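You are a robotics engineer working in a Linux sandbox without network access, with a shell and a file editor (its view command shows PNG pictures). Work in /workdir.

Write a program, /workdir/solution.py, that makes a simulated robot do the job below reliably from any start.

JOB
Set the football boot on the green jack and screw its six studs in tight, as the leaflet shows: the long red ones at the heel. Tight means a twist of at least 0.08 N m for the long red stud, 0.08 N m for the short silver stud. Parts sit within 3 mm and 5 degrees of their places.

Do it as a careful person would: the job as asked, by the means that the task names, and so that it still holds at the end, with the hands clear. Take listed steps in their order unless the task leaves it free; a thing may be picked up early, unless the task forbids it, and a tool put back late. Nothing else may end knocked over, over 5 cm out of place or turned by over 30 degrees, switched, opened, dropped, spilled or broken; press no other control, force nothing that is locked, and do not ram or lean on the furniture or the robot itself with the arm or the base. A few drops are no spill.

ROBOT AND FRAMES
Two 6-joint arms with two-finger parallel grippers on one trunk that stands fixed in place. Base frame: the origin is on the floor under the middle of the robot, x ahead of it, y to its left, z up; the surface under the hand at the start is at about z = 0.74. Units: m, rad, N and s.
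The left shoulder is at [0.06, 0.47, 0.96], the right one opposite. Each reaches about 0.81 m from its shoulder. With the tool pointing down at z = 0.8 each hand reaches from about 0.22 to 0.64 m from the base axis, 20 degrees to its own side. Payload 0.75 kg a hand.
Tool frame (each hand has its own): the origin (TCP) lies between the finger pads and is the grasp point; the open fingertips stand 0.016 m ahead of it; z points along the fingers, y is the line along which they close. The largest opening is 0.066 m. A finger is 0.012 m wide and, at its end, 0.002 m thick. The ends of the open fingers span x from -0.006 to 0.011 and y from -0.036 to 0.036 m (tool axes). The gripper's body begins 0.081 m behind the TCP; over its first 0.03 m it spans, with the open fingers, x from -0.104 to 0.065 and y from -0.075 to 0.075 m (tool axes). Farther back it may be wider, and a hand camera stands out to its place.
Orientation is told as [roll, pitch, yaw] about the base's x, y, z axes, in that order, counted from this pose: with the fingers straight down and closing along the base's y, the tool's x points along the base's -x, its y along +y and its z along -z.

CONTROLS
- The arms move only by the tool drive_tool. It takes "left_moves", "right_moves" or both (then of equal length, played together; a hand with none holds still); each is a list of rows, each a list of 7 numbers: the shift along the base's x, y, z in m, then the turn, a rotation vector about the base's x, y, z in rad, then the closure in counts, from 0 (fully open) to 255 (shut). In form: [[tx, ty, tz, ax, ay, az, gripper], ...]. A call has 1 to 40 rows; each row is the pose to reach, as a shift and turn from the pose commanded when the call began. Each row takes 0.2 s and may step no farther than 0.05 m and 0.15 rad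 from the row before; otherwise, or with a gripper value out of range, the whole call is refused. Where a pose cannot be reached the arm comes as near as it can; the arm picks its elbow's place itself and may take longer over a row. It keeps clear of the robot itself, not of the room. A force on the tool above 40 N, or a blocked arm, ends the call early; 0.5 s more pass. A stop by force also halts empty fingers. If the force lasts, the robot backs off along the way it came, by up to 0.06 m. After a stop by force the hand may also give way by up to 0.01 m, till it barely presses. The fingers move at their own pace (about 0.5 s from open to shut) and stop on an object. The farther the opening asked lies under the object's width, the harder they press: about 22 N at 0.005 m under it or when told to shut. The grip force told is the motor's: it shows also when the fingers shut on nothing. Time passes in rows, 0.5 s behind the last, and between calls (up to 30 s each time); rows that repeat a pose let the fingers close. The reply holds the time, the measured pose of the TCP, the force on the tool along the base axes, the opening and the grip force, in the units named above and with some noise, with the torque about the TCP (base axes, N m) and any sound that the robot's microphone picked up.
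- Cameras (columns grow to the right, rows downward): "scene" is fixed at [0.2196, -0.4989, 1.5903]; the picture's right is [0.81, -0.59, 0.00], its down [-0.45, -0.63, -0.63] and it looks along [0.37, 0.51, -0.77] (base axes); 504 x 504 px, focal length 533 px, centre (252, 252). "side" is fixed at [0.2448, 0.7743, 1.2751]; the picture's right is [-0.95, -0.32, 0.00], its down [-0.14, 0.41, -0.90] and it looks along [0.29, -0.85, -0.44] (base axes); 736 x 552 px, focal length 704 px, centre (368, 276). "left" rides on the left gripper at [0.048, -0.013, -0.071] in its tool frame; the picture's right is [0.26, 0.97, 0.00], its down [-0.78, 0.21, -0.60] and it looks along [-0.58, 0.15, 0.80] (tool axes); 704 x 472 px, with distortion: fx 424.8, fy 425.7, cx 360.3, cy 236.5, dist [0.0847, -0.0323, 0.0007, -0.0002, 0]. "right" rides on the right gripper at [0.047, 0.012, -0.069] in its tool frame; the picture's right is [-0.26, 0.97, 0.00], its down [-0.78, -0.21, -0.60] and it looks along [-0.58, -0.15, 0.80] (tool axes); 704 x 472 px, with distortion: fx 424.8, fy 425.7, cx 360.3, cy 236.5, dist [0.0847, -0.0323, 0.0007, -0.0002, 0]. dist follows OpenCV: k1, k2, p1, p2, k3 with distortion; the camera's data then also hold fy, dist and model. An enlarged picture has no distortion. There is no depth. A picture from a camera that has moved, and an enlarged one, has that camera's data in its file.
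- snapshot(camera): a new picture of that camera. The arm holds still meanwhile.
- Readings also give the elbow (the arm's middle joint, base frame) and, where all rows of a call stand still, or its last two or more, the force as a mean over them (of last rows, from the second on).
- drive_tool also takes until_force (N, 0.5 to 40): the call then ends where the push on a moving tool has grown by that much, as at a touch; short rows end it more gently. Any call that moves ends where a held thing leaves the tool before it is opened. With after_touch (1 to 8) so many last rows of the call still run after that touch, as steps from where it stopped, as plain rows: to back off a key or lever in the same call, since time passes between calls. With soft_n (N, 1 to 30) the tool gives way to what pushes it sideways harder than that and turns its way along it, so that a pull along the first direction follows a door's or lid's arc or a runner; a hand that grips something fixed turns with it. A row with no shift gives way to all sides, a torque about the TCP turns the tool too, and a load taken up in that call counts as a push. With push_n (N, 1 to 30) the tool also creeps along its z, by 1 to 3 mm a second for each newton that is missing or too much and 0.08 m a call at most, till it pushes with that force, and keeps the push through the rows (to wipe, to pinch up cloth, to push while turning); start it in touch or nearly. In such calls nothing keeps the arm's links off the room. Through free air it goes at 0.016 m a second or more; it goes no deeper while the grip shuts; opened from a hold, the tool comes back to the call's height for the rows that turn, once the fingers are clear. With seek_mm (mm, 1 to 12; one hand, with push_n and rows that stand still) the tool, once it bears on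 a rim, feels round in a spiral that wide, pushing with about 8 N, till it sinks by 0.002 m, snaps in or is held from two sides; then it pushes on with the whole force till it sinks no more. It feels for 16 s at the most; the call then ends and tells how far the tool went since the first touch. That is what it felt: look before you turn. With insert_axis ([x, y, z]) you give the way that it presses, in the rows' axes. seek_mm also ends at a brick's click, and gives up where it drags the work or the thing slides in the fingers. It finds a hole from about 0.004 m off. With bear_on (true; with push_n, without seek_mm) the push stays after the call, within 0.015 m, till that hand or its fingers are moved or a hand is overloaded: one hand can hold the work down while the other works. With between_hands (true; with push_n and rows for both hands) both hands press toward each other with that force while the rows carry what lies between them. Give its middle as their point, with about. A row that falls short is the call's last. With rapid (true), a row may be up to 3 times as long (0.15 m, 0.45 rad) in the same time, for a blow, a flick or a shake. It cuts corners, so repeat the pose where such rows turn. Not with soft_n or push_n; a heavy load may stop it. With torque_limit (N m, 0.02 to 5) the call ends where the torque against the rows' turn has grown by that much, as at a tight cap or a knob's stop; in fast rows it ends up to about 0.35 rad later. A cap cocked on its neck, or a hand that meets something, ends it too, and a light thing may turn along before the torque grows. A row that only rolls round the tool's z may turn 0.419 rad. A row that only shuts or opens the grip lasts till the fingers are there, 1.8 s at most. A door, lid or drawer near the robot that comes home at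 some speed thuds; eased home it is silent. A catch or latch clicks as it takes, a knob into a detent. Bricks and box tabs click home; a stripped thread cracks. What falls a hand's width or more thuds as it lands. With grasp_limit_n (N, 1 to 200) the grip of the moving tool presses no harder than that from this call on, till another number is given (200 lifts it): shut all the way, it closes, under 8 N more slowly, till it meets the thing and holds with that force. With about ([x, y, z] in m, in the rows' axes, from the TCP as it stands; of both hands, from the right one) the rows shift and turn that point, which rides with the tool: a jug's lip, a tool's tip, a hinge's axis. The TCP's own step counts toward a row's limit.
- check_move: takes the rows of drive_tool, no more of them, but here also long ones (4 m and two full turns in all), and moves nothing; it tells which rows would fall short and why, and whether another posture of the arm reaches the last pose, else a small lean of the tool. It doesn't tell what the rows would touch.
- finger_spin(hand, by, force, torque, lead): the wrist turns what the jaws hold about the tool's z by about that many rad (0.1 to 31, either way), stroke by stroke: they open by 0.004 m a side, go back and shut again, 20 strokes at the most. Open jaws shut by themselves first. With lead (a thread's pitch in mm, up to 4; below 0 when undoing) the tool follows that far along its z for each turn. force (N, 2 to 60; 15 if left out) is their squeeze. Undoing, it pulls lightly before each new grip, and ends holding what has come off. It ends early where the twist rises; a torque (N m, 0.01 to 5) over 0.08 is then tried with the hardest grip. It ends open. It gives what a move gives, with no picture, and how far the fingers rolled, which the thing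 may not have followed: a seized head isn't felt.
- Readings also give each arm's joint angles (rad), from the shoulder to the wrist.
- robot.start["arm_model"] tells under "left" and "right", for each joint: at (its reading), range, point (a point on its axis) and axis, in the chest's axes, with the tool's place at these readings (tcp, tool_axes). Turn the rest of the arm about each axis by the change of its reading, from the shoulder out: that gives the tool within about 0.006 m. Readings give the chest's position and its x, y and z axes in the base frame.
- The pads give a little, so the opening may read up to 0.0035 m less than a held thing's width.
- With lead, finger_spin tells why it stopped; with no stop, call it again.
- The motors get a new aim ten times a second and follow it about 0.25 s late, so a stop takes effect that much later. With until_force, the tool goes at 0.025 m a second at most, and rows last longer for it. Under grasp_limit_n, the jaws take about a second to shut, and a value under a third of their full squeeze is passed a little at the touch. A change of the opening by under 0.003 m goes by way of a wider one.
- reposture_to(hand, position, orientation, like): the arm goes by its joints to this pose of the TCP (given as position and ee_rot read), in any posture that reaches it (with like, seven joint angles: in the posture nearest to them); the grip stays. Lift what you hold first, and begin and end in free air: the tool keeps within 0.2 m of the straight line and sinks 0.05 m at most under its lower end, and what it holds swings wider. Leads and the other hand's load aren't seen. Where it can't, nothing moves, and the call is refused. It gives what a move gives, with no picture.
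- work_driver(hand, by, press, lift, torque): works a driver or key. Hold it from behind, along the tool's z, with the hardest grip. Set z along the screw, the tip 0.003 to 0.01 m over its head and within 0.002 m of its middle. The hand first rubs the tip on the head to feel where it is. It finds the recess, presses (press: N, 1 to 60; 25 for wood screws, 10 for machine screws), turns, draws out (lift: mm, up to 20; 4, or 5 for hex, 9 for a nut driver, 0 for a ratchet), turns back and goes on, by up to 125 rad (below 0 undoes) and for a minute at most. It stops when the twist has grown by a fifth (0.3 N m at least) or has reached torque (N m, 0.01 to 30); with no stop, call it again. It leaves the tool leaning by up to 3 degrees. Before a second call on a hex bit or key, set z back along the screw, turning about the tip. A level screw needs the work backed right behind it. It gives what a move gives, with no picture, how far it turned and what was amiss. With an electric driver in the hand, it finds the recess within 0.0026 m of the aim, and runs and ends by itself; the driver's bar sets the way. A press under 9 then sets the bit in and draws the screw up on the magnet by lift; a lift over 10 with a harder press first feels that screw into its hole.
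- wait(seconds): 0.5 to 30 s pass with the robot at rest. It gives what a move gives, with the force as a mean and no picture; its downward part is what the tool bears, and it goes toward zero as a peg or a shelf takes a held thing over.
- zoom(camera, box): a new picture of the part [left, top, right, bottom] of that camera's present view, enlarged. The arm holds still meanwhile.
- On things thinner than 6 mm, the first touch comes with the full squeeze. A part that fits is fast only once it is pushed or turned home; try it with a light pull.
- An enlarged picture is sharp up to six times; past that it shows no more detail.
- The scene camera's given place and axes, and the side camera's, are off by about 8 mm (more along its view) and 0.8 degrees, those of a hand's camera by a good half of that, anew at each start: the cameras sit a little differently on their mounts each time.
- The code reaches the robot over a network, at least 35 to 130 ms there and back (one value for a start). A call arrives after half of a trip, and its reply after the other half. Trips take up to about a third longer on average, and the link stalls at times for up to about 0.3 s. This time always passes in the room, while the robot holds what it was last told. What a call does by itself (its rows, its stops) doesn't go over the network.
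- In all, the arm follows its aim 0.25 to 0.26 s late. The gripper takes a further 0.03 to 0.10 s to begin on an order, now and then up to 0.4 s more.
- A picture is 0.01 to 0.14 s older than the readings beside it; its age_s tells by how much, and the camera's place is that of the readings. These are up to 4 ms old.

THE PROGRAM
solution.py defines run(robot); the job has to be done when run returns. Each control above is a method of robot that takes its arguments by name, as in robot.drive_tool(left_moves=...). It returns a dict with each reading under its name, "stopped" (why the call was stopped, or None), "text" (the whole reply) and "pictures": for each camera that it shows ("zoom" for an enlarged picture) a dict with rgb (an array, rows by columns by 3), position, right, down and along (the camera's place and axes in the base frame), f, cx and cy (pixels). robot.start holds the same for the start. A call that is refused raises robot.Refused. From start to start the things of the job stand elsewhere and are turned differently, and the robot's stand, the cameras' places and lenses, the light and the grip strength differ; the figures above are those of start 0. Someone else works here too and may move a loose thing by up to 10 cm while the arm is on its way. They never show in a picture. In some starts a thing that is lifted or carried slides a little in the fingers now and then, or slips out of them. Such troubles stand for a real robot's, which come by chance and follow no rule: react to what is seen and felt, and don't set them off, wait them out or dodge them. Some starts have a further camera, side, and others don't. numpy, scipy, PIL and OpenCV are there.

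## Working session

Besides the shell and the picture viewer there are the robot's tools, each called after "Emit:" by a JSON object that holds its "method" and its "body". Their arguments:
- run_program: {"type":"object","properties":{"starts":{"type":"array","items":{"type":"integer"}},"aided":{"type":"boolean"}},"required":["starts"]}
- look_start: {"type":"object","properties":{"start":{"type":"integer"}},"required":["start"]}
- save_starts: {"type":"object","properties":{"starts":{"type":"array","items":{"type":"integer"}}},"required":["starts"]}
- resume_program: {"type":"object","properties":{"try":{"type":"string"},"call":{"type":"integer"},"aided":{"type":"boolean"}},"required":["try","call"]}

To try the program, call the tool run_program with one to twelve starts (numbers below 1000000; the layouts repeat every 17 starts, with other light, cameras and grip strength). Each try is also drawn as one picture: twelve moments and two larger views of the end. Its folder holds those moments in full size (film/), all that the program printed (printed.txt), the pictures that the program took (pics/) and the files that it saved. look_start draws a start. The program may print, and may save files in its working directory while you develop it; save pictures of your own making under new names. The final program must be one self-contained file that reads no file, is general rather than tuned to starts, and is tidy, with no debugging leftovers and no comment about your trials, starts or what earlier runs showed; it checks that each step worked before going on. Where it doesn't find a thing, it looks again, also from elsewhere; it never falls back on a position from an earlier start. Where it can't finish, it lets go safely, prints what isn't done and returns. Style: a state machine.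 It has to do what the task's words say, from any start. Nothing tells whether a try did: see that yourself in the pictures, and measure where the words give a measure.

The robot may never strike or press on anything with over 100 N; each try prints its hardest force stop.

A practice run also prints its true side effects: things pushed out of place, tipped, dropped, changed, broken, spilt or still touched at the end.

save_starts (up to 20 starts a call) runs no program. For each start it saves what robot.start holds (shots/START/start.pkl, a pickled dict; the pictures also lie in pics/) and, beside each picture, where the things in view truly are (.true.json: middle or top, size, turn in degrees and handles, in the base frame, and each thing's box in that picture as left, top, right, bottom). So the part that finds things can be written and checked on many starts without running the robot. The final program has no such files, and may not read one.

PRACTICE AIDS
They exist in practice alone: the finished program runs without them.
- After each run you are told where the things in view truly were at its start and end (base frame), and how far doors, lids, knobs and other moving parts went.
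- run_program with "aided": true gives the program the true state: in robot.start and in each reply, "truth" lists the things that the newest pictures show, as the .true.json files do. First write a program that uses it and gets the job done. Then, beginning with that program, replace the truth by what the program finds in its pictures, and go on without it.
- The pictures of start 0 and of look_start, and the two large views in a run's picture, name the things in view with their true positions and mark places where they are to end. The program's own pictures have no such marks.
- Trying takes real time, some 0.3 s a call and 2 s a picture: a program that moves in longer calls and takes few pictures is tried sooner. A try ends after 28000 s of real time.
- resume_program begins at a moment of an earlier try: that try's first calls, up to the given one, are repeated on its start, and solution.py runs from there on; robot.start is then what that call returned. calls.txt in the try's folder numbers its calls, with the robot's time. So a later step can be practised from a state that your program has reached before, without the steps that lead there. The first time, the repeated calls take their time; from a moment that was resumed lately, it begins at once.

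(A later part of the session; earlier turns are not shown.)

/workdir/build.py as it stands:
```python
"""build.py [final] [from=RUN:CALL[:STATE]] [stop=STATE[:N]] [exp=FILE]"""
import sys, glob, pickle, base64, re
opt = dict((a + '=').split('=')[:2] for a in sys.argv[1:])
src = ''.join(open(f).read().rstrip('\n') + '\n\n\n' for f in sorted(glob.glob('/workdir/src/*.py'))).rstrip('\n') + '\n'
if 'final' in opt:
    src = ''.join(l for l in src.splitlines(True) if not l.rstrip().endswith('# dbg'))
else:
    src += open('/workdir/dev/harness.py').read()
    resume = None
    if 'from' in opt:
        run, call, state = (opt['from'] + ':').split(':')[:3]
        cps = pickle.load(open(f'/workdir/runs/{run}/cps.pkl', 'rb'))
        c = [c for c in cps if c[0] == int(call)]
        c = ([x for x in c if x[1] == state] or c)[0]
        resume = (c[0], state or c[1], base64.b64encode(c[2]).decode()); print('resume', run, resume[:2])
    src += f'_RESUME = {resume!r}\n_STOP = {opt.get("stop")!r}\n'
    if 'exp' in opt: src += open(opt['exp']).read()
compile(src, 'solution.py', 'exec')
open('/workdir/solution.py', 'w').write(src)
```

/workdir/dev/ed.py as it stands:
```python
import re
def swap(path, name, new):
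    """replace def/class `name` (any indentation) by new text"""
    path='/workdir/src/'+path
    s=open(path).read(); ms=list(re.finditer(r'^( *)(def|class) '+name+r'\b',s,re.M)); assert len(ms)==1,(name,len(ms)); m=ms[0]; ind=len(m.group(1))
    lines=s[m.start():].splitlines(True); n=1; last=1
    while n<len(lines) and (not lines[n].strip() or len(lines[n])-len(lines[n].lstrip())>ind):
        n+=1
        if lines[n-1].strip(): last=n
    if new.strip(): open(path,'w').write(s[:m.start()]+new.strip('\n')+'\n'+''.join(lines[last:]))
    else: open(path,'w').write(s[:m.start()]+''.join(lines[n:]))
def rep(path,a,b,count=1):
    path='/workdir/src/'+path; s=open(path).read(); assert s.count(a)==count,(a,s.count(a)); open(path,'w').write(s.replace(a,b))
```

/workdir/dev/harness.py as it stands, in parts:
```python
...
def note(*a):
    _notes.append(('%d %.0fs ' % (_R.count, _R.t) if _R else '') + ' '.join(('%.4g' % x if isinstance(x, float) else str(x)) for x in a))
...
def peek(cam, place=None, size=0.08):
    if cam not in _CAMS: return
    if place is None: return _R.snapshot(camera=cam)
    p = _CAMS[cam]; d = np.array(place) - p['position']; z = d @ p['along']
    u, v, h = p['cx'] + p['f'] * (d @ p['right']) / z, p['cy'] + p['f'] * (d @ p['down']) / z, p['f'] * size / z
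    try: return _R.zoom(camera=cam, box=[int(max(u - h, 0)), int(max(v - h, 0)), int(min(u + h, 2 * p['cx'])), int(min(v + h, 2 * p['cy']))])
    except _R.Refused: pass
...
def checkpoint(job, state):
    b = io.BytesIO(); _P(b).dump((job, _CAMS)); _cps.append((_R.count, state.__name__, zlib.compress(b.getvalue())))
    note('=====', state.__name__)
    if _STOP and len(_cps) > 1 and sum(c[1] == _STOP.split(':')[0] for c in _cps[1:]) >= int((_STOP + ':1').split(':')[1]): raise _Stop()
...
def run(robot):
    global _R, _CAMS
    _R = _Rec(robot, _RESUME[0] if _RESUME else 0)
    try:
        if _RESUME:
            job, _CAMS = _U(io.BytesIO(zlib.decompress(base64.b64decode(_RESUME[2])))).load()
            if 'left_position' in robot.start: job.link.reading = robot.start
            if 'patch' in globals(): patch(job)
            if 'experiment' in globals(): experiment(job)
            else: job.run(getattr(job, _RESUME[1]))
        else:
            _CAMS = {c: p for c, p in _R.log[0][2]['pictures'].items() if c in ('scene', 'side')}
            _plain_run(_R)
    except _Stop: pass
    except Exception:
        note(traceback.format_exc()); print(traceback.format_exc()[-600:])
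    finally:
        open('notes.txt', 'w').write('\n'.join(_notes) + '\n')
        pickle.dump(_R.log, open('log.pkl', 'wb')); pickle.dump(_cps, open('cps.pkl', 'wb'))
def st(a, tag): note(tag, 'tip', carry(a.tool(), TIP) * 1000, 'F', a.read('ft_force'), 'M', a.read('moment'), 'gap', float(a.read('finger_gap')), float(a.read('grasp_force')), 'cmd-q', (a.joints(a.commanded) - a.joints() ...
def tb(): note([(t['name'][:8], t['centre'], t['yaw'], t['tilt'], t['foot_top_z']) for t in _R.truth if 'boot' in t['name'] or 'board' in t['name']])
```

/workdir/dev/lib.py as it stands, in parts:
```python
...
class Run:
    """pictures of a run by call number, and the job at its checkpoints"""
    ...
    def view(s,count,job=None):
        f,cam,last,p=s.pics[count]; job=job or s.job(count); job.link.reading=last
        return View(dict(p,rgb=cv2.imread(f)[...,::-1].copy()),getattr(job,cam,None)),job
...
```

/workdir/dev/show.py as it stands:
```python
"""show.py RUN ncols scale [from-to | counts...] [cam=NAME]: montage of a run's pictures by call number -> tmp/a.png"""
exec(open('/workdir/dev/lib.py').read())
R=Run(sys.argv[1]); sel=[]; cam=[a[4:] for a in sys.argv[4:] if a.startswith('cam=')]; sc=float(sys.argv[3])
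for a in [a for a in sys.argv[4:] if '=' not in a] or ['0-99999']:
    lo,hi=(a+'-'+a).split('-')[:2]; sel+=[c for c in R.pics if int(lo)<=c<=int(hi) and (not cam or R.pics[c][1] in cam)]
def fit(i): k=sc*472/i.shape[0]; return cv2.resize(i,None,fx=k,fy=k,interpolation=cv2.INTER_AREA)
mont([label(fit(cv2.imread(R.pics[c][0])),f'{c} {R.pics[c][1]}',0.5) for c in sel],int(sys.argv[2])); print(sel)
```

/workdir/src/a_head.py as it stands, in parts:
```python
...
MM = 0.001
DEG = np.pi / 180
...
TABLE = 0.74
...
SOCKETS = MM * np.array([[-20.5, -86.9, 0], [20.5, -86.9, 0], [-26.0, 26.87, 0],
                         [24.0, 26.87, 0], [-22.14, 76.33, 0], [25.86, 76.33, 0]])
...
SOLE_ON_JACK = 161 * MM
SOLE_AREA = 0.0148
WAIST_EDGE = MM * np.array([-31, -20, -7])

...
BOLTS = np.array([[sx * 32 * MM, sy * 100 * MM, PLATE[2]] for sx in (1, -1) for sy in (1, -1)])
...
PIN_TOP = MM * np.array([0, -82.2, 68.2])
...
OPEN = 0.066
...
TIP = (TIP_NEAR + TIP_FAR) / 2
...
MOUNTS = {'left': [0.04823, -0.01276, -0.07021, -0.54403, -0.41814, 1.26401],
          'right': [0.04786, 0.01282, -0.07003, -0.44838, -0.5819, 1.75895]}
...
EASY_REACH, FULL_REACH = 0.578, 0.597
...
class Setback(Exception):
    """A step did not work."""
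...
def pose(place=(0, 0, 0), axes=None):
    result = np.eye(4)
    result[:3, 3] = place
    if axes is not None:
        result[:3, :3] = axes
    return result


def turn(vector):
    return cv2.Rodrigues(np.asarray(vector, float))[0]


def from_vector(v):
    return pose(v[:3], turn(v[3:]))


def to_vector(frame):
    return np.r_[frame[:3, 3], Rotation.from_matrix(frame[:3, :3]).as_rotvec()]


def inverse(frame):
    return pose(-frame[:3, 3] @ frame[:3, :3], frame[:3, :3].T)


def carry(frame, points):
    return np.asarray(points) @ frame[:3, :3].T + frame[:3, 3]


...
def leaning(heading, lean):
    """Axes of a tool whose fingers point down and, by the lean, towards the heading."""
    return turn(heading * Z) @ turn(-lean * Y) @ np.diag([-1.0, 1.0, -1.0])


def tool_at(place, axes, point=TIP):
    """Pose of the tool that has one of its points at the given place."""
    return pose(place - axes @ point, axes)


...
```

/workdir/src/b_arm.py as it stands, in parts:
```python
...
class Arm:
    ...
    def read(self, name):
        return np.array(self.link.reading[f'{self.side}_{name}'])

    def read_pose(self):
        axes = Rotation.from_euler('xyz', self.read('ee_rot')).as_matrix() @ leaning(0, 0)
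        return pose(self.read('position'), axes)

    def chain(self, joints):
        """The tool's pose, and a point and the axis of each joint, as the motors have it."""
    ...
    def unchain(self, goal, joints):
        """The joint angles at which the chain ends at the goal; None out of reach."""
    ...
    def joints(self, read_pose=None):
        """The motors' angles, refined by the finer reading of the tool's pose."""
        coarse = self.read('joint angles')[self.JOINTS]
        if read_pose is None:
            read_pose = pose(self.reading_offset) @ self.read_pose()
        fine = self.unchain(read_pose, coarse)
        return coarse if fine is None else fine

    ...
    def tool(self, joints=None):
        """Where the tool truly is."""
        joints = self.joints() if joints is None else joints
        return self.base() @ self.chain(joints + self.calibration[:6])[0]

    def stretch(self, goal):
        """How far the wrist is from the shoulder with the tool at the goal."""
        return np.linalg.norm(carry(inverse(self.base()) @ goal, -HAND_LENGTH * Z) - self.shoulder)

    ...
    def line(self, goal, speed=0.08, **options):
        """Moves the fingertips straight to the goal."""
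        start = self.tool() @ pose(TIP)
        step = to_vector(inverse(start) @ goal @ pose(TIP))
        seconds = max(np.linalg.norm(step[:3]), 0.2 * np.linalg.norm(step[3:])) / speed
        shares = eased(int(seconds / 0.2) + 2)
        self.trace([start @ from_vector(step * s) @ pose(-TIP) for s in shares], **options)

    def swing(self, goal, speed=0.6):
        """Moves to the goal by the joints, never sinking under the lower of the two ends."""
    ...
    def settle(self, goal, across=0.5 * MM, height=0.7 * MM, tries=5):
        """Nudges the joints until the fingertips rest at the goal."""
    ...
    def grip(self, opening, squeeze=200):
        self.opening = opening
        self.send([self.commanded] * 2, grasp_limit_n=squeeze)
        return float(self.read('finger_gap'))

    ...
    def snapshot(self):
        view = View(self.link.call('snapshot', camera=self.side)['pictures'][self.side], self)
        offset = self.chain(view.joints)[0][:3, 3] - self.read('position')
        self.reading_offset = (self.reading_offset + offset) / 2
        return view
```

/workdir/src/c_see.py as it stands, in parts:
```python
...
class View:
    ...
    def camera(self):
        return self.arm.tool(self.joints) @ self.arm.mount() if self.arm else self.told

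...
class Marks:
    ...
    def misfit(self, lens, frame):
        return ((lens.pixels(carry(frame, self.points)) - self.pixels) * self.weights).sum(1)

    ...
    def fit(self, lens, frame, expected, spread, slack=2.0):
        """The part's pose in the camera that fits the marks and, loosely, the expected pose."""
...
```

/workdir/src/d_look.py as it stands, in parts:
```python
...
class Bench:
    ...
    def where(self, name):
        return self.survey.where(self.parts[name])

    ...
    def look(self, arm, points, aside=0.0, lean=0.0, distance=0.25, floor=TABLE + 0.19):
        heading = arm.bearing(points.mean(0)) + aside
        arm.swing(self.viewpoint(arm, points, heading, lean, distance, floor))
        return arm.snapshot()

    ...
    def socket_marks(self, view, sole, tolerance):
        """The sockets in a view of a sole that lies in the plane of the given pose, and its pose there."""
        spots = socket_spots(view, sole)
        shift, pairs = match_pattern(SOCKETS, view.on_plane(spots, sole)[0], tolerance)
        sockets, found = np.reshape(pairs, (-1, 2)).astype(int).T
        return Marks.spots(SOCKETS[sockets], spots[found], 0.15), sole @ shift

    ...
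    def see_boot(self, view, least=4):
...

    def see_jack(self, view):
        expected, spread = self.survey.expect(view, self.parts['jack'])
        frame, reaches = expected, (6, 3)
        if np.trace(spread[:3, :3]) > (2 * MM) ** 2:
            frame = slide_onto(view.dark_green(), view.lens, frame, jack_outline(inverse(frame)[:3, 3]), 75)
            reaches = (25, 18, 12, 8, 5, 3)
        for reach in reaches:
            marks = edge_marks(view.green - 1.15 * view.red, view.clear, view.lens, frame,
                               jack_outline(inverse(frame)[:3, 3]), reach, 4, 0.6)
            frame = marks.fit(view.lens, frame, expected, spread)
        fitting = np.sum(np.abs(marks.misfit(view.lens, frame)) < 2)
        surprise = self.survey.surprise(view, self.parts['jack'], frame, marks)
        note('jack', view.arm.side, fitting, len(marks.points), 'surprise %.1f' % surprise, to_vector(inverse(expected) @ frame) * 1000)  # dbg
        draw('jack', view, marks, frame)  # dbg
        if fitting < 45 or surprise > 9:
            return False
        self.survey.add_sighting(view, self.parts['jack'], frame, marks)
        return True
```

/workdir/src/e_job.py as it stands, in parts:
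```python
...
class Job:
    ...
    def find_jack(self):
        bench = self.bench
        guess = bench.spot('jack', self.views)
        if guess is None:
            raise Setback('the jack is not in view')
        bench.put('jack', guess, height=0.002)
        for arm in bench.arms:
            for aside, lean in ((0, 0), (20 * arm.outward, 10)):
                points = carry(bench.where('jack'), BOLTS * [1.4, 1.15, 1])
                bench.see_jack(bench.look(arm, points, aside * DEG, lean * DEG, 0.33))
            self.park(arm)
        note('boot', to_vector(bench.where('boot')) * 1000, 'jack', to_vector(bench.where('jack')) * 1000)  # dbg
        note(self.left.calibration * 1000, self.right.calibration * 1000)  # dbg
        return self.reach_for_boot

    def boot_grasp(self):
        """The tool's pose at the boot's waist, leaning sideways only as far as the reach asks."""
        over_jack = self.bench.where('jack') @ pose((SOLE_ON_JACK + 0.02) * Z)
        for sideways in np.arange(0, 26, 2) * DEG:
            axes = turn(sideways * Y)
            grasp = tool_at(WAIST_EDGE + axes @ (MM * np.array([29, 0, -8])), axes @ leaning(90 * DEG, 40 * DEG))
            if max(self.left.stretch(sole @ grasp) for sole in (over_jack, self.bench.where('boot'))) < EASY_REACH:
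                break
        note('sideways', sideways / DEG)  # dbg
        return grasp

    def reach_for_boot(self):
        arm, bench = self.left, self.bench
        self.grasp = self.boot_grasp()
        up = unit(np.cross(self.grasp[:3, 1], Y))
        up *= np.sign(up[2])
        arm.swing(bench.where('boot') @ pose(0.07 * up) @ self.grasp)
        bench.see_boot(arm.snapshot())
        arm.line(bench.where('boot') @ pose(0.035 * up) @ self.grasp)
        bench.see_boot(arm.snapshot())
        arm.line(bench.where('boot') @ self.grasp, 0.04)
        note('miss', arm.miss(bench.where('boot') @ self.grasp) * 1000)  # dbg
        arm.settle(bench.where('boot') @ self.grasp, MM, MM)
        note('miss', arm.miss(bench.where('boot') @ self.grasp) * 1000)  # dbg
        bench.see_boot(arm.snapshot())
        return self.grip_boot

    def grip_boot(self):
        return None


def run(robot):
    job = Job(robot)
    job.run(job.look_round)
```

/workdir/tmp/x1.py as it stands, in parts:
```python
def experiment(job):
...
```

```bash
cd /workdir && R=$(ls -t runs | head -1); echo $R; cat runs/$R/notes.txt; python dev/show.py $R 6 0.55
```

```text
012_start0
38 61s slid tip [557.53 287.97 850.82] F [-6.6  1.4  1.8] M [ 0.08 -0.15  0.12] gap 0.066 0.1 cmd-q [  4.28  -4.11 -20.42 -18.77   3.65  20.91]
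39 61s [('football', [0.568, 0.277, 0.816], -147.0, 0, [0.762, 0.87]), ('carrying', [0.568, 0.277, 0.787], -147.0, 0, [0.74, 0.834])]
41 63s gripped tip [558.   287.68 850.93] F [-5.6  2.4  3.3] M [-0.21  0.26 -0.21] gap 0.0626 21.9 cmd-q [  2.65  -4.83 -17.39  -7.59   4.88   9.1 ]
42 63s [('football', [0.568, 0.277, 0.816], -147.0, 0, [0.762, 0.87]), ('carrying', [0.568, 0.277, 0.787], -147.0, 0, [0.74, 0.834])]
44 66s lift 0.005 tip [558.63 287.72 854.29] F [  2.2   0.4 -12.2] M [ 0.11 -0.07  0.06] gap 0.0626 21.7 cmd-q [ -1.83 -47.4  -26.4   -4.15   7.41   8.5 ]
45 66s [('football', [0.569, 0.276, 0.819], -147.0, 0, [0.764, 0.873]), ('carrying', [0.568, 0.276, 0.787], -147.0, 0, [0.74, 0.834])]
47 68s lift 0.01 tip [558.95 288.01 860.07] F [  1.9  -0.9 -11.2] M [ 0.12 -0.03  0.14] gap 0.0626 21.8 cmd-q [ -1.76 -47.54 -22.24   3.65  -2.03   2.34]
48 68s [('football', [0.569, 0.277, 0.825], -147.0, 1, [0.77, 0.88]), ('carrying', [0.569, 0.276, 0.787], -147.0, 0, [0.74, 0.834])]
50 71s lift 0.02 tip [558.99 287.11 871.81] F [  2.8  -1.6 -10.4] M [ 0.04 -0.13  0.12] gap 0.0626 22.5 cmd-q [  1.27 -44.5  -19.53  18.77  -5.37 -11.75]
51 71s [('football', [0.57, 0.275, 0.836], -147.0, 2, [0.778, 0.894]), ('carrying', [0.569, 0.276, 0.787], -147.0, 0, [0.74, 0.834])]
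53 74s lift 0.04 tip [558.56 288.16 890.95] F [  2.8   0.  -10.4] M [-0.02  0.02  0.03] gap 0.0626 21.6 cmd-q [ -1.3  -43.34 -28.49  -6.26  -2.59  13.64]
54 74s [('football', [0.57, 0.276, 0.856], -147.0, 3, [0.796, 0.915]), ('carrying', [0.569, 0.276, 0.787], -147.0, 0, [0.74, 0.834])]
56 78s lift 0.09 tip [559.25 286.93 940.37] F [  1.2  -1.1 -10.9] M [ 0.11 -0.21  0.09] gap 0.0626 22.2 cmd-q [ -0.52 -43.81 -31.     3.06   3.49   3.86]
57 78s [('football', [0.571, 0.274, 0.905], -147.0, 3, [0.845, 0.966]), ('carrying', [0.569, 0.276, 0.787], -147.0, 0, [0.74, 0.834])]
59 83s [('football', [0.572, 0.274, 0.908], -147.0, 4, [0.846, 0.97]), ('carrying', [0.569, 0.276, 0.787], -147.0, 0, [0.74, 0.834])]
60 89s over tip [556.49 -12.83 947.91] F [-16.3  11.3  -7.7] M [-0.16 -0.09  0.04] gap 0.0626 21.9 cmd-q [  1.51 -18.09 -26.38   8.17  -4.74  -1.56]
60 89s [-1.17  2.52 -7.28]
62 89s [('football', [0.562, -0.025, 0.913], 180.0, 5, [0.85, 0.977]), ('carrying', [0.569, 0.276, 0.787], -147.0, 0, [0.74, 0.834])]
64 92s down tip [557.17 -12.94 912.91] F [ 9.8 -7.6 -4.3] M [ 0.18  0.08 -0.09] gap 0.0626 21.9 cmd-q [ -3.73 -36.66 -21.53   8.96   2.37  -0.47]
64 92s [-1.86  2.63  7.72]
64 92s ===== grip_boot
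[39, 42, 45, 48, 51, 54, 57, 59, 61, 62]
```

```bash
cd /workdir && cat >> dev/lib.py <<'EOF'
def gravity(arm,joints):
    frame, points, axes = arm.chain(joints)
    weights = ((2, 11.8, (points[1] + points[2]) / 2), (3, 9.8, (points[2] + points[4]) / 2), (4, 3.9, points[4]), (6, 9.8, carry(frame, [-0.008, 0, -0.11])))
    torque = np.zeros(6)
    for count, weight, centre in weights: torque[:count] -= weight * np.cross(axes[:count], centre - points[:count])[:, 2]
    return torque
def moves(R):
    """(count, arm, q before, commanded joint path, q after, reply) for every drive_tool"""
    job=R.job(0,True); job.link.reading=R.log[0][2]; out=[]
    for n,k,r in R.log[1:]:
        if 'refused' in r: continue
        if n=='reposture_to': getattr(job,k['hand']).commanded=pose(k['position'],leaning(k['orientation'][2],0))
        if n=='snapshot' and k['camera'] in('left','right'):
            a=getattr(job,k['camera']); p=r['pictures'][a.side]; T=pose(p['position'],np.array([p['right'],p['down'],p['along']]).T)@inverse(from_vector(MOUNTS[a.side]))
            a.reading_offset=(a.reading_offset+T[:3,3]-a.read('position'))/2
        if n=='drive_tool':
            for a in (job.left,job.right):
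                if a.side+'_moves' in k:
                    q0=a.joints(); C=[pose(a.commanded[:3,3]+w[:3],turn(w[3:6])@a.commanded[:3,:3]) for w in k[a.side+'_moves']]
                    qc=[q0]
                    for c in [a.commanded]+C:
                        x=a.unchain(c,qc[-1]); qc.append(qc[-1] if x is None else x)
                    job.link.reading=r; a.commanded=a.read_pose() if r['stopped'] else C[-1]
                    out.append((r['count'],a,q0,np.array(qc[1:]),a.joints(),r))
        if 'left_position' in r: job.link.reading=r
    return out
EOF
cat > tmp/t1.py <<'EOF'
exec(open('/workdir/dev/lib.py').read())
np.set_printoptions(precision=1)
for name in sys.argv[1:]:
  for c,a,q0,qc,q,r in moves(Run(name)):
    print(c,a.side[0],'q',np.round(q,2).tolist(),'dq',np.round((q-q0)*1000)[:3],'c-q',(qc[-1]-q)*1000,'G',gravity(a,q)[1:3],'q-coarse',(q-np.array(r[a.side+'_joint angles'])[a.JOINTS])[:3]*1000)
EOF
python tmp/t1.py 010_start0 012_start0
```

```text
4 l q [0.76, 0.01, 1.63, -0.0, 1.51, -0.02] dq [  77.   70. -104.] c-q [  6.5  -5.7 -17.1  -3.4   2.7  -0.2] G [7.5 5.6] q-coarse [1.6 0.1 0.5]
6 l q [0.77, 0.01, 1.63, 0.0, 1.5, 1.03] dq [ 6. -5. -1.] c-q [ -0.4 -21.6  -5.6   0.9  -3.6   1.2] G [7.4 5.6] q-coarse [3.1 0.1 0.9]
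9 r q [0.76, 0.0, 1.63, -0.0, 1.5, -0.03] dq [  83.   63. -103.] c-q [  4.3  -0.6 -20.2   0.5   5.7   0.4] G [7.4 5.6] q-coarse [-0.5  1.1  2.9]
11 r q [0.77, 0.01, 1.62, 0.0, 1.51, 1.02] dq [  4.   0. -10.] c-q [ -0.1 -24.5  -8.1  -0.8  -0.1   8.7] G [7.4 5.6] q-coarse [-2.1  5.  -1.8]
13 r q [0.43, -0.29, 1.98, -0.0, 1.45, 0.43] dq [-336. -299.  357.] c-q [ -4.8 -30.4   9.1   0.1  -0.3  -9. ] G [4.7 5.6] q-coarse [-2.3  4.6  0.9]
14 l q [0.48, 0.39, 1.03, -0.01, 1.71, 0.06] dq [-291.  390. -602.] c-q [ -2.   -5.1 -11.6   0.7  -6.2  -6.9] G [10.6  5.6] q-coarse [ 1.3 -1.   1.2]
16 l q [0.61, 0.19, 1.54, -0.25, 1.1, 0.79] dq [ 130. -199.  513.] c-q [  1.  -26.   -0.9  -2.6  -8.9  -1.4] G [9.2 5.8] q-coarse [ 1.5  0.2 -0. ]
18 l q [0.13, 0.07, 1.94, 0.46, 0.81, -1.09] dq [-476. -119.  395.] c-q [ -4.7 -23.5  -2.3  11.2  -5.5  -9.5] G [7.8 5.4] q-coarse [ 1.9 -2.6  3.3]
20 l q [0.22, 0.31, 1.53, 0.06, 1.2, -0.54] dq [  87.  234. -411.] c-q [  3.   -1.3 -21.2  -4.2   0.4   2.5] G [9.9 5.6] q-coarse [ 1.5 -2.7  4.2]
22 l q [0.9, 0.67, 0.92, 0.0, 1.41, 0.13] dq [ 683.  358. -601.] c-q [ -4.8  -7.7 -19.7   0.6   9.9  -6. ] G [12.6  5.8] q-coarse [ 1.5 -0.1  1.7]
24 l q [1.05, 0.58, 1.09, -0.08, 1.2, 0.36] dq [145. -90. 161.] c-q [  0.9 -42.1  10.8  -3.9 -12.8   0.8] G [12.1  5.9] q-coarse [ 1.2  1.1 -1.1]
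26 l q [0.44, -0.31, 2.0, 0.01, 1.41, 0.46] dq [-604. -886.  910.] c-q [  1.5 -12.6  -5.2   1.1   5.4   2.9] G [4.6 5.7] q-coarse [ 1.7 -2.1  1.1]
27 r q [0.81, 0.6, 0.96, 0.01, 1.5, -0.05] dq [  378.   898. -1027.] c-q [  2.3 -19.1   0.9  -0.8  -1.2   0.9] G [12.2  5.7] q-coarse [-1.7  6.7 -5.1]
29 r q [1.03, 0.6, 1.1, -0.16, 1.11, 0.63] dq [225.   2. 138.] c-q [  4.8 -53.1  19.3  -8.5  -6.7  12. ] G [12.3  5.9] q-coarse [-3.2  5.9 -4.5]
31 r q [0.44, -0.3, 2.0, 0.01, 1.37, 0.44] dq [-596. -904.  910.] c-q [ -5.7 -28.3   0.5   1.5  12.1  -3. ] G [4.7 5.7] q-coarse [ 1.2  6.8 -1.2]
32 l q [0.22, 0.24, 1.88, 0.78, 0.45, -1.41] dq [-217.  550. -122.] c-q [ -2.8  -3.9 -17.3   5.1  -7.9  -4.3] G [9.1 5.3] q-coarse [ 1.9 -1.2  0.6]
34 l q [0.21, 0.32, 1.9, 0.94, 0.39, -1.6] dq [-13.  77.  18.] c-q [-3.9 -2.9 -4.3 -0.  -4.7  0.2] G [9.4 5. ] q-coarse [ 1.  -1.8  3.4]
36 l q [0.2, 0.4, 1.9, 1.1, 0.35, -1.78] dq [-12.  86.  -0.] c-q [ -4.9  -3.8 -15.1  12.8  -2.8 -15.8] G [9.8 4.7] q-coarse [ 0.7 -1.   3.3]
38 l q [0.22, 0.42, 1.86, 1.07, 0.35, -1.73] dq [ 20.  20. -41.] c-q [  431.6   689.6 -1616.6  -574.9   763.7   709.3] G [10.   4.8] q-coarse [ 0.7 -3.5  4.6]
40 l q [0.22, 0.42, 1.86, 1.06, 0.35, -1.72] dq [ 1.  0. -2.] c-q [  430.1   689.4 -1614.5  -564.8   765.    698.7] G [10.   4.8] q-coarse [ 0.2 -3.3  4.6]
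41 l q [0.22, 0.42, 1.86, 1.06, 0.35, -1.72] dq [ 0.  1. -1.] c-q [  430.    688.9 -1613.6  -563.7   764.9   697.5] G [10.   4.8] q-coarse [ 0.4 -2.8  3.6]
43 l q [0.22, 0.42, 1.85, 1.03, 0.35, -1.68] dq [ 2. -6. -3.] c-q [  428.1   694.7 -1610.1  -537.9   765.1   663.9] G [10.   4.8] q-coarse [ 1.2 -1.6  4.2]
44 l q [0.22, 0.42, 1.85, 1.04, 0.35, -1.69] dq [-0. -1.  2.] c-q [ 0.1  1.3 -2.  -7.9  2.1  7.1] G [10.   4.8] q-coarse [ 1.2 -2.9  6.2]
46 l q [0.22, 0.41, 1.85, 1.0, 0.36, -1.65] dq [ -1. -10.  -7.] c-q [  1.4   9.9   7.2  38.8 -15.2 -39. ] G [10.   4.9] q-coarse [ 0.8 -1.8  4. ]
47 l q [0.22, 0.41, 1.85, 1.01, 0.36, -1.65] dq [-1. -0. -0.] c-q [ 1.4  0.4  0.4 -3.8 -0.9  3. ] G [10.   4.9] q-coarse [ 1.3 -2.2  5.5]
49 l q [0.22, 0.38, 1.84, 0.94, 0.38, -1.59] dq [  2. -22.  -9.] c-q [ -2.4  21.6   8.9  60.4 -16.9 -63.8] G [9.9 5. ] q-coarse [ 0.7 -1.8  3.6]
50 l q [0.22, 0.38, 1.84, 0.94, 0.38, -1.58] dq [ 0. -2. -2.] c-q [-0.2  1.7  1.6  6.6 -0.8 -7.3] G [9.9 5. ] q-coarse [ 0.9 -1.5  2. ]
52 l q [0.22, 0.34, 1.83, 0.87, 0.41, -1.5] dq [ -3. -38. -10.] c-q [  2.8  38.2   9.9  69.8 -30.1 -80.7] G [9.8 5.2] q-coarse [ 1.1 -1.7  4.1]
53 l q [0.22, 0.34, 1.83, 0.87, 0.41, -1.5] dq [-0. -1.  0.] c-q [ 0.2  1.2 -0.1 -1.4 -0.1  2.3] G [9.8 5.2] q-coarse [ 0.9 -2.9  4.1]
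55 l q [0.22, 0.26, 1.76, 0.69, 0.51, -1.29] dq [  4. -80. -63.] c-q [  -3.9   80.1   62.6  183.9  -97.4 -210.8] G [9.6 5.6] q-coarse [-0.2 -2.   4.6]
56 l q [0.23, 0.26, 1.76, 0.68, 0.51, -1.29] dq [ 1. -1. -1.] c-q [-0.9  1.   0.8  3.8  1.  -4.5] G [9.6 5.6] q-coarse [ 0.6 -2.   3.8]
58 l q [0.23, 0.26, 1.76, 0.68, 0.51, -1.29] dq [ 0. -3. -3.] c-q [-0.5  3.   2.9  1.8 -0.4 -2.5] G [9.6 5.6] q-coarse [ 1.1 -3.   3.9]
60 l q [0.64, 0.93, 0.58, 0.51, 1.02, -1.09] dq [  418.   671. -1176.] c-q [-418.  -671.1 1175.8  167.6 -507.7 -198. ] G [14.2  6.1] q-coarse [ 2.1 -7.  13. ]
63 l q [0.64, 0.95, 0.66, 0.54, 0.94, -1.14] dq [-0. 17. 79.] c-q [  0.3 -17.  -79.4 -25.3  74.7  48. ] G [14.3  6.1] q-coarse [ 1.8 -3.9  9.4]
64 l q [0.64, 0.95, 0.66, 0.54, 0.94, -1.14] dq [0. 0. 0.] c-q [-0.  -0.  -0.3 -0.1  0.3  0.2] G [14.3  6.1] q-coarse [ 1.8 -3.9  9.7]
```

```bash
cd /workdir && python - <<'EOF'
exec(open('/workdir/dev/ed.py').read())
rep('a_head.py',"WAIST_EDGE = MM * np.array([-31, -20, -7])","BALANCE_EDGE = MM * np.array([-32.3, -10, -7])\nLAST_HOLE = MM * np.array([0, -82.2, -108])\nBOOT_WEIGHT = 2.0")
rep('d_look.py',"    def see_jack(self, view):",'''    def see_held_boot(self, view, guess):
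        """The pose of the boot, which hangs in a hand near the guessed pose; None if it does not."""
        spread = np.diag([0.02, 0.02, 0.02, 0.2, 0.1, 0.1]) ** 2
        for tolerance in (16 * MM, 4 * MM):
            marks, sole = self.socket_marks(view, guess, tolerance)
            if len(marks.points) < 8:
                return None
            frame = inverse(view.camera()) @ sole
            frame = marks.fit(view.lens, frame, frame, spread)
            guess = view.camera() @ frame
        note('held boot', len(marks.points) // 2, 'misfit %.2f' % np.abs(marks.misfit(view.lens, frame)).max())  # dbg
        return guess if np.sort(np.abs(marks.misfit(view.lens, frame)))[7] < 4 else None

    def see_jack(self, view):''')
swap('e_job.py','boot_grasp','''
    def boot_grasp(self):
        """The tool's pose where the boot balances, leaning sideways only as far as the reach asks."""
        over_jack = self.bench.where('jack') @ pose((SOLE_ON_JACK + 0.02) * Z)
        for sideways in np.arange(8, 26, 2) * DEG:
            axes = turn(sideways * Y)
            grasp = tool_at(BALANCE_EDGE + axes @ (MM * np.array([30.7, 0, -7])), axes @ leaning(90 * DEG, 40 * DEG))
            if max(self.left.stretch(sole @ grasp) for sole in (over_jack, self.bench.where('boot'))) < EASY_REACH:
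                break
        note('sideways', sideways / DEG)  # dbg
        return grasp, axes[:, 2]
''')
swap('e_job.py','reach_for_boot','''
    def reach_for_boot(self):
        arm, bench = self.left, self.bench
        self.grasp, self.way_out = self.boot_grasp()
        at_waist = pose(-14 * MM * Y) @ self.grasp
        arm.swing(bench.where('boot') @ pose(0.08 * self.way_out) @ at_waist)
        bench.see_boot(arm.snapshot())
        arm.line(bench.where('boot') @ pose(0.04 * self.way_out) @ at_waist)
        bench.see_boot(arm.snapshot())
        arm.line(bench.where('boot') @ at_waist, 0.04)
        arm.line(bench.where('boot') @ self.grasp, 0.02)
        arm.settle(bench.where('boot') @ self.grasp, MM, MM)
        note('miss', arm.miss(bench.where('boot') @ self.grasp) * 1000)  # dbg
        return self.grip_boot
''')
swap('e_job.py','grip_boot','''
    def grip_boot(self):
        arm = self.left
        gap = arm.grip(0)
        st(arm, 'gripped')  # dbg
        if not 0.052 < gap < 0.065:
            raise Setback('the fingers are not round the boot')
        self.grasp = inverse(self.bench.where('boot')) @ arm.tool()
        arm.load = BOOT_WEIGHT
        start = arm.tool()
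        arm.line(pose(0.03 * Z) @ start, 0.02)
        arm.line(pose(0.095 * Z) @ start, 0.06)
        return self.carry_boot

    def seated(self):
        return self.bench.where('jack') @ pose(SOLE_ON_JACK * Z)

    def carry_boot(self):
        bench = self.bench
        over = pose(0.055 * Z) @ self.seated()
        self.left.swing(over @ self.grasp, 0.35)
        points = np.vstack([carry(over, SOCKETS), carry(self.seated(), SOCKETS), carry(bench.where('jack'), BOLTS)])
        bench.see_jack(bench.look(self.right, points, 0, 0, 0.33, TABLE + 0.27))
        return self.align_boot

    def held_boot(self):
        """The held boot's pose over the jack, as the right camera sees it."""
        boot = self.bench.see_held_boot(self.right.snapshot(), self.left.tool() @ inverse(self.grasp))
        if boot is None:
            raise Setback('the boot is not seen in the hand')
        self.grasp = inverse(boot) @ self.left.tool()
        boot = inverse(self.bench.where('jack')) @ boot
        note('boot in jack', to_vector(boot) * 1000, 'hole-pin', (carry(boot, LAST_HOLE) - PIN_TOP) * 1000, 'tip in boot', carry(self.grasp, TIP) * 1000); st(self.left, '')  # dbg
        return boot

    def align_boot(self):
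        """Brings the last's hole over the pin. The boot hinges between the fingers, so its pitch is let be."""
        arm, jack = self.left, self.bench.where('jack')
        boot = self.held_boot()
        for height in (18 * MM, 5 * MM, 3 * MM, 3 * MM, 3 * MM):
            pitch = np.arcsin(boot[2, 1])
            goal = jack @ tool_at(PIN_TOP + height * Z, turn(pitch * X), LAST_HOLE) @ self.grasp
            arm.line(goal, 0.015)
            arm.settle(goal, 0.6 * MM, 1.5 * MM)
            boot = self.held_boot()
            miss = carry(boot, LAST_HOLE) - PIN_TOP
            if np.linalg.norm(miss[:2]) < MM and miss[2] < 6 * MM:
                break
        peek('side', carry(jack, PIN_TOP), 0.06)  # dbg
        return self.lower_boot

    def lower_boot(self):
        arm = self.left
        for k in range(7):
            if k == 0: start = arm.tool()
            arm.line(pose(-4 * MM * (k + 1) * Z) @ start, 0.01)
            self.held_boot()
            peek('side', carry(self.bench.where('jack'), PIN_TOP), 0.06); tb()  # dbg
        arm.load = 0
        arm.line(arm.tool())
        arm.grip(OPEN)
        self.held_boot()
        arm.line(pose(self.seated()[:3, :3] @ (0.05 * self.way_out - 0.01 * Y)) @ arm.tool(), 0.03)
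        self.grasp = inverse(self.seated()) @ arm.tool()
        self.held_boot()
        peek('side', carry(self.bench.where('jack'), 0.1 * Z), 0.15); tb()  # dbg
        return self.done

    def done(self):
        return None
''')
s=open('/workdir/dev/harness.py').read()
s=s.replace("            if 'experiment' in globals(): experiment(job)","            if 'experiment' in globals(): checkpoint(job, job.run); experiment(job)")
open('/workdir/dev/harness.py','w').write(s)
EOF
python build.py
```

```text
(no output)
```

Emit:
{"method": "run_program", "body": {"starts": [0,2], "aided": true}}

```text
start 0: the program ran to its end; ended at 130 s after 91 calls; force stops 0; side effects: none; picture: runs/013_start0/film.png
truly, at the start (base frame, m): football boot middle [0.568, 0.277, 0.816], turned -147.0 degrees; long red stud middle [0.53, -0.338, 0.767], turned -119.0 degrees; long red stud middle [0.622, -0.274, 0.767], turned -119.0 degrees; short silver stud middle [0.579, -0.25, 0.764], turned -119.0 degrees; short silver stud middle [0.554, -0.294, 0.764], turned -119.0 degrees; short silver stud middle [0.598, -0.318, 0.764], turned -119.0 degrees; short silver stud middle [0.574, -0.362, 0.764], turned -119.0 degrees; stud block middle [0.576, -0.306, 0.75], turned -119.0 degrees; carrying board middle [0.568, 0.277, 0.787], turned -147.0 degrees
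truly, at the end (base frame, m): football boot middle [0.561, -0.028, 0.852], turned -180.0 degrees; long red stud middle [0.53, -0.338, 0.767], turned -119.0 degrees; long red stud middle [0.622, -0.274, 0.767], turned -119.0 degrees; short silver stud middle [0.579, -0.25, 0.764], turned -119.0 degrees; short silver stud middle [0.554, -0.294, 0.764], turned -119.0 degrees; short silver stud middle [0.598, -0.318, 0.764], turned -119.0 degrees; short silver stud middle [0.574, -0.362, 0.764], turned -119.0 degrees; leaflet middle [0.839, -0.111, 0.873], turned -97.0 degrees; carrying board middle [0.568, 0.277, 0.787], turned -147.0 degrees; stud block middle [0.576, -0.306, 0.75], turned -119.0 degrees

start 2: the program ran to its end; ended at 149 s after 108 calls; force stops 0; side effects: none; picture: runs/013_start2/film.png
truly, at the start (base frame, m): football boot middle [0.444, 0.176, 0.816], turned 165.0 degrees; long red stud middle [0.5, -0.333, 0.767], turned -65.0 degrees; long red stud middle [0.503, -0.221, 0.767], turned -65.0 degrees; short silver stud middle [0.458, -0.242, 0.764], turned -65.0 degrees; short silver stud middle [0.479, -0.288, 0.764], turned -65.0 degrees; short silver stud middle [0.524, -0.267, 0.764], turned -65.0 degrees; short silver stud middle [0.545, -0.312, 0.764], turned -65.0 degrees; stud block middle [0.501, -0.277, 0.75], turned -65.0 degrees; carrying board middle [0.445, 0.176, 0.787], turned 165.0 degrees
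truly, at the end (base frame, m): football boot middle [0.563, -0.025, 0.852], turned 176.0 degrees; long red stud middle [0.5, -0.333, 0.767], turned -65.0 degrees; long red stud middle [0.503, -0.221, 0.767], turned -65.0 degrees; short silver stud middle [0.458, -0.242, 0.764], turned -65.0 degrees; short silver stud middle [0.479, -0.288, 0.764], turned -65.0 degrees; short silver stud middle [0.524, -0.267, 0.764], turned -65.0 degrees; short silver stud middle [0.545, -0.312, 0.764], turned -65.0 degrees; carrying board middle [0.445, 0.175, 0.787], turned 165.0 degrees; leaflet middle [0.832, -0.04, 0.873], turned -83.0 degrees; stud block middle [0.501, -0.277, 0.75], turned -65.0 degrees
```

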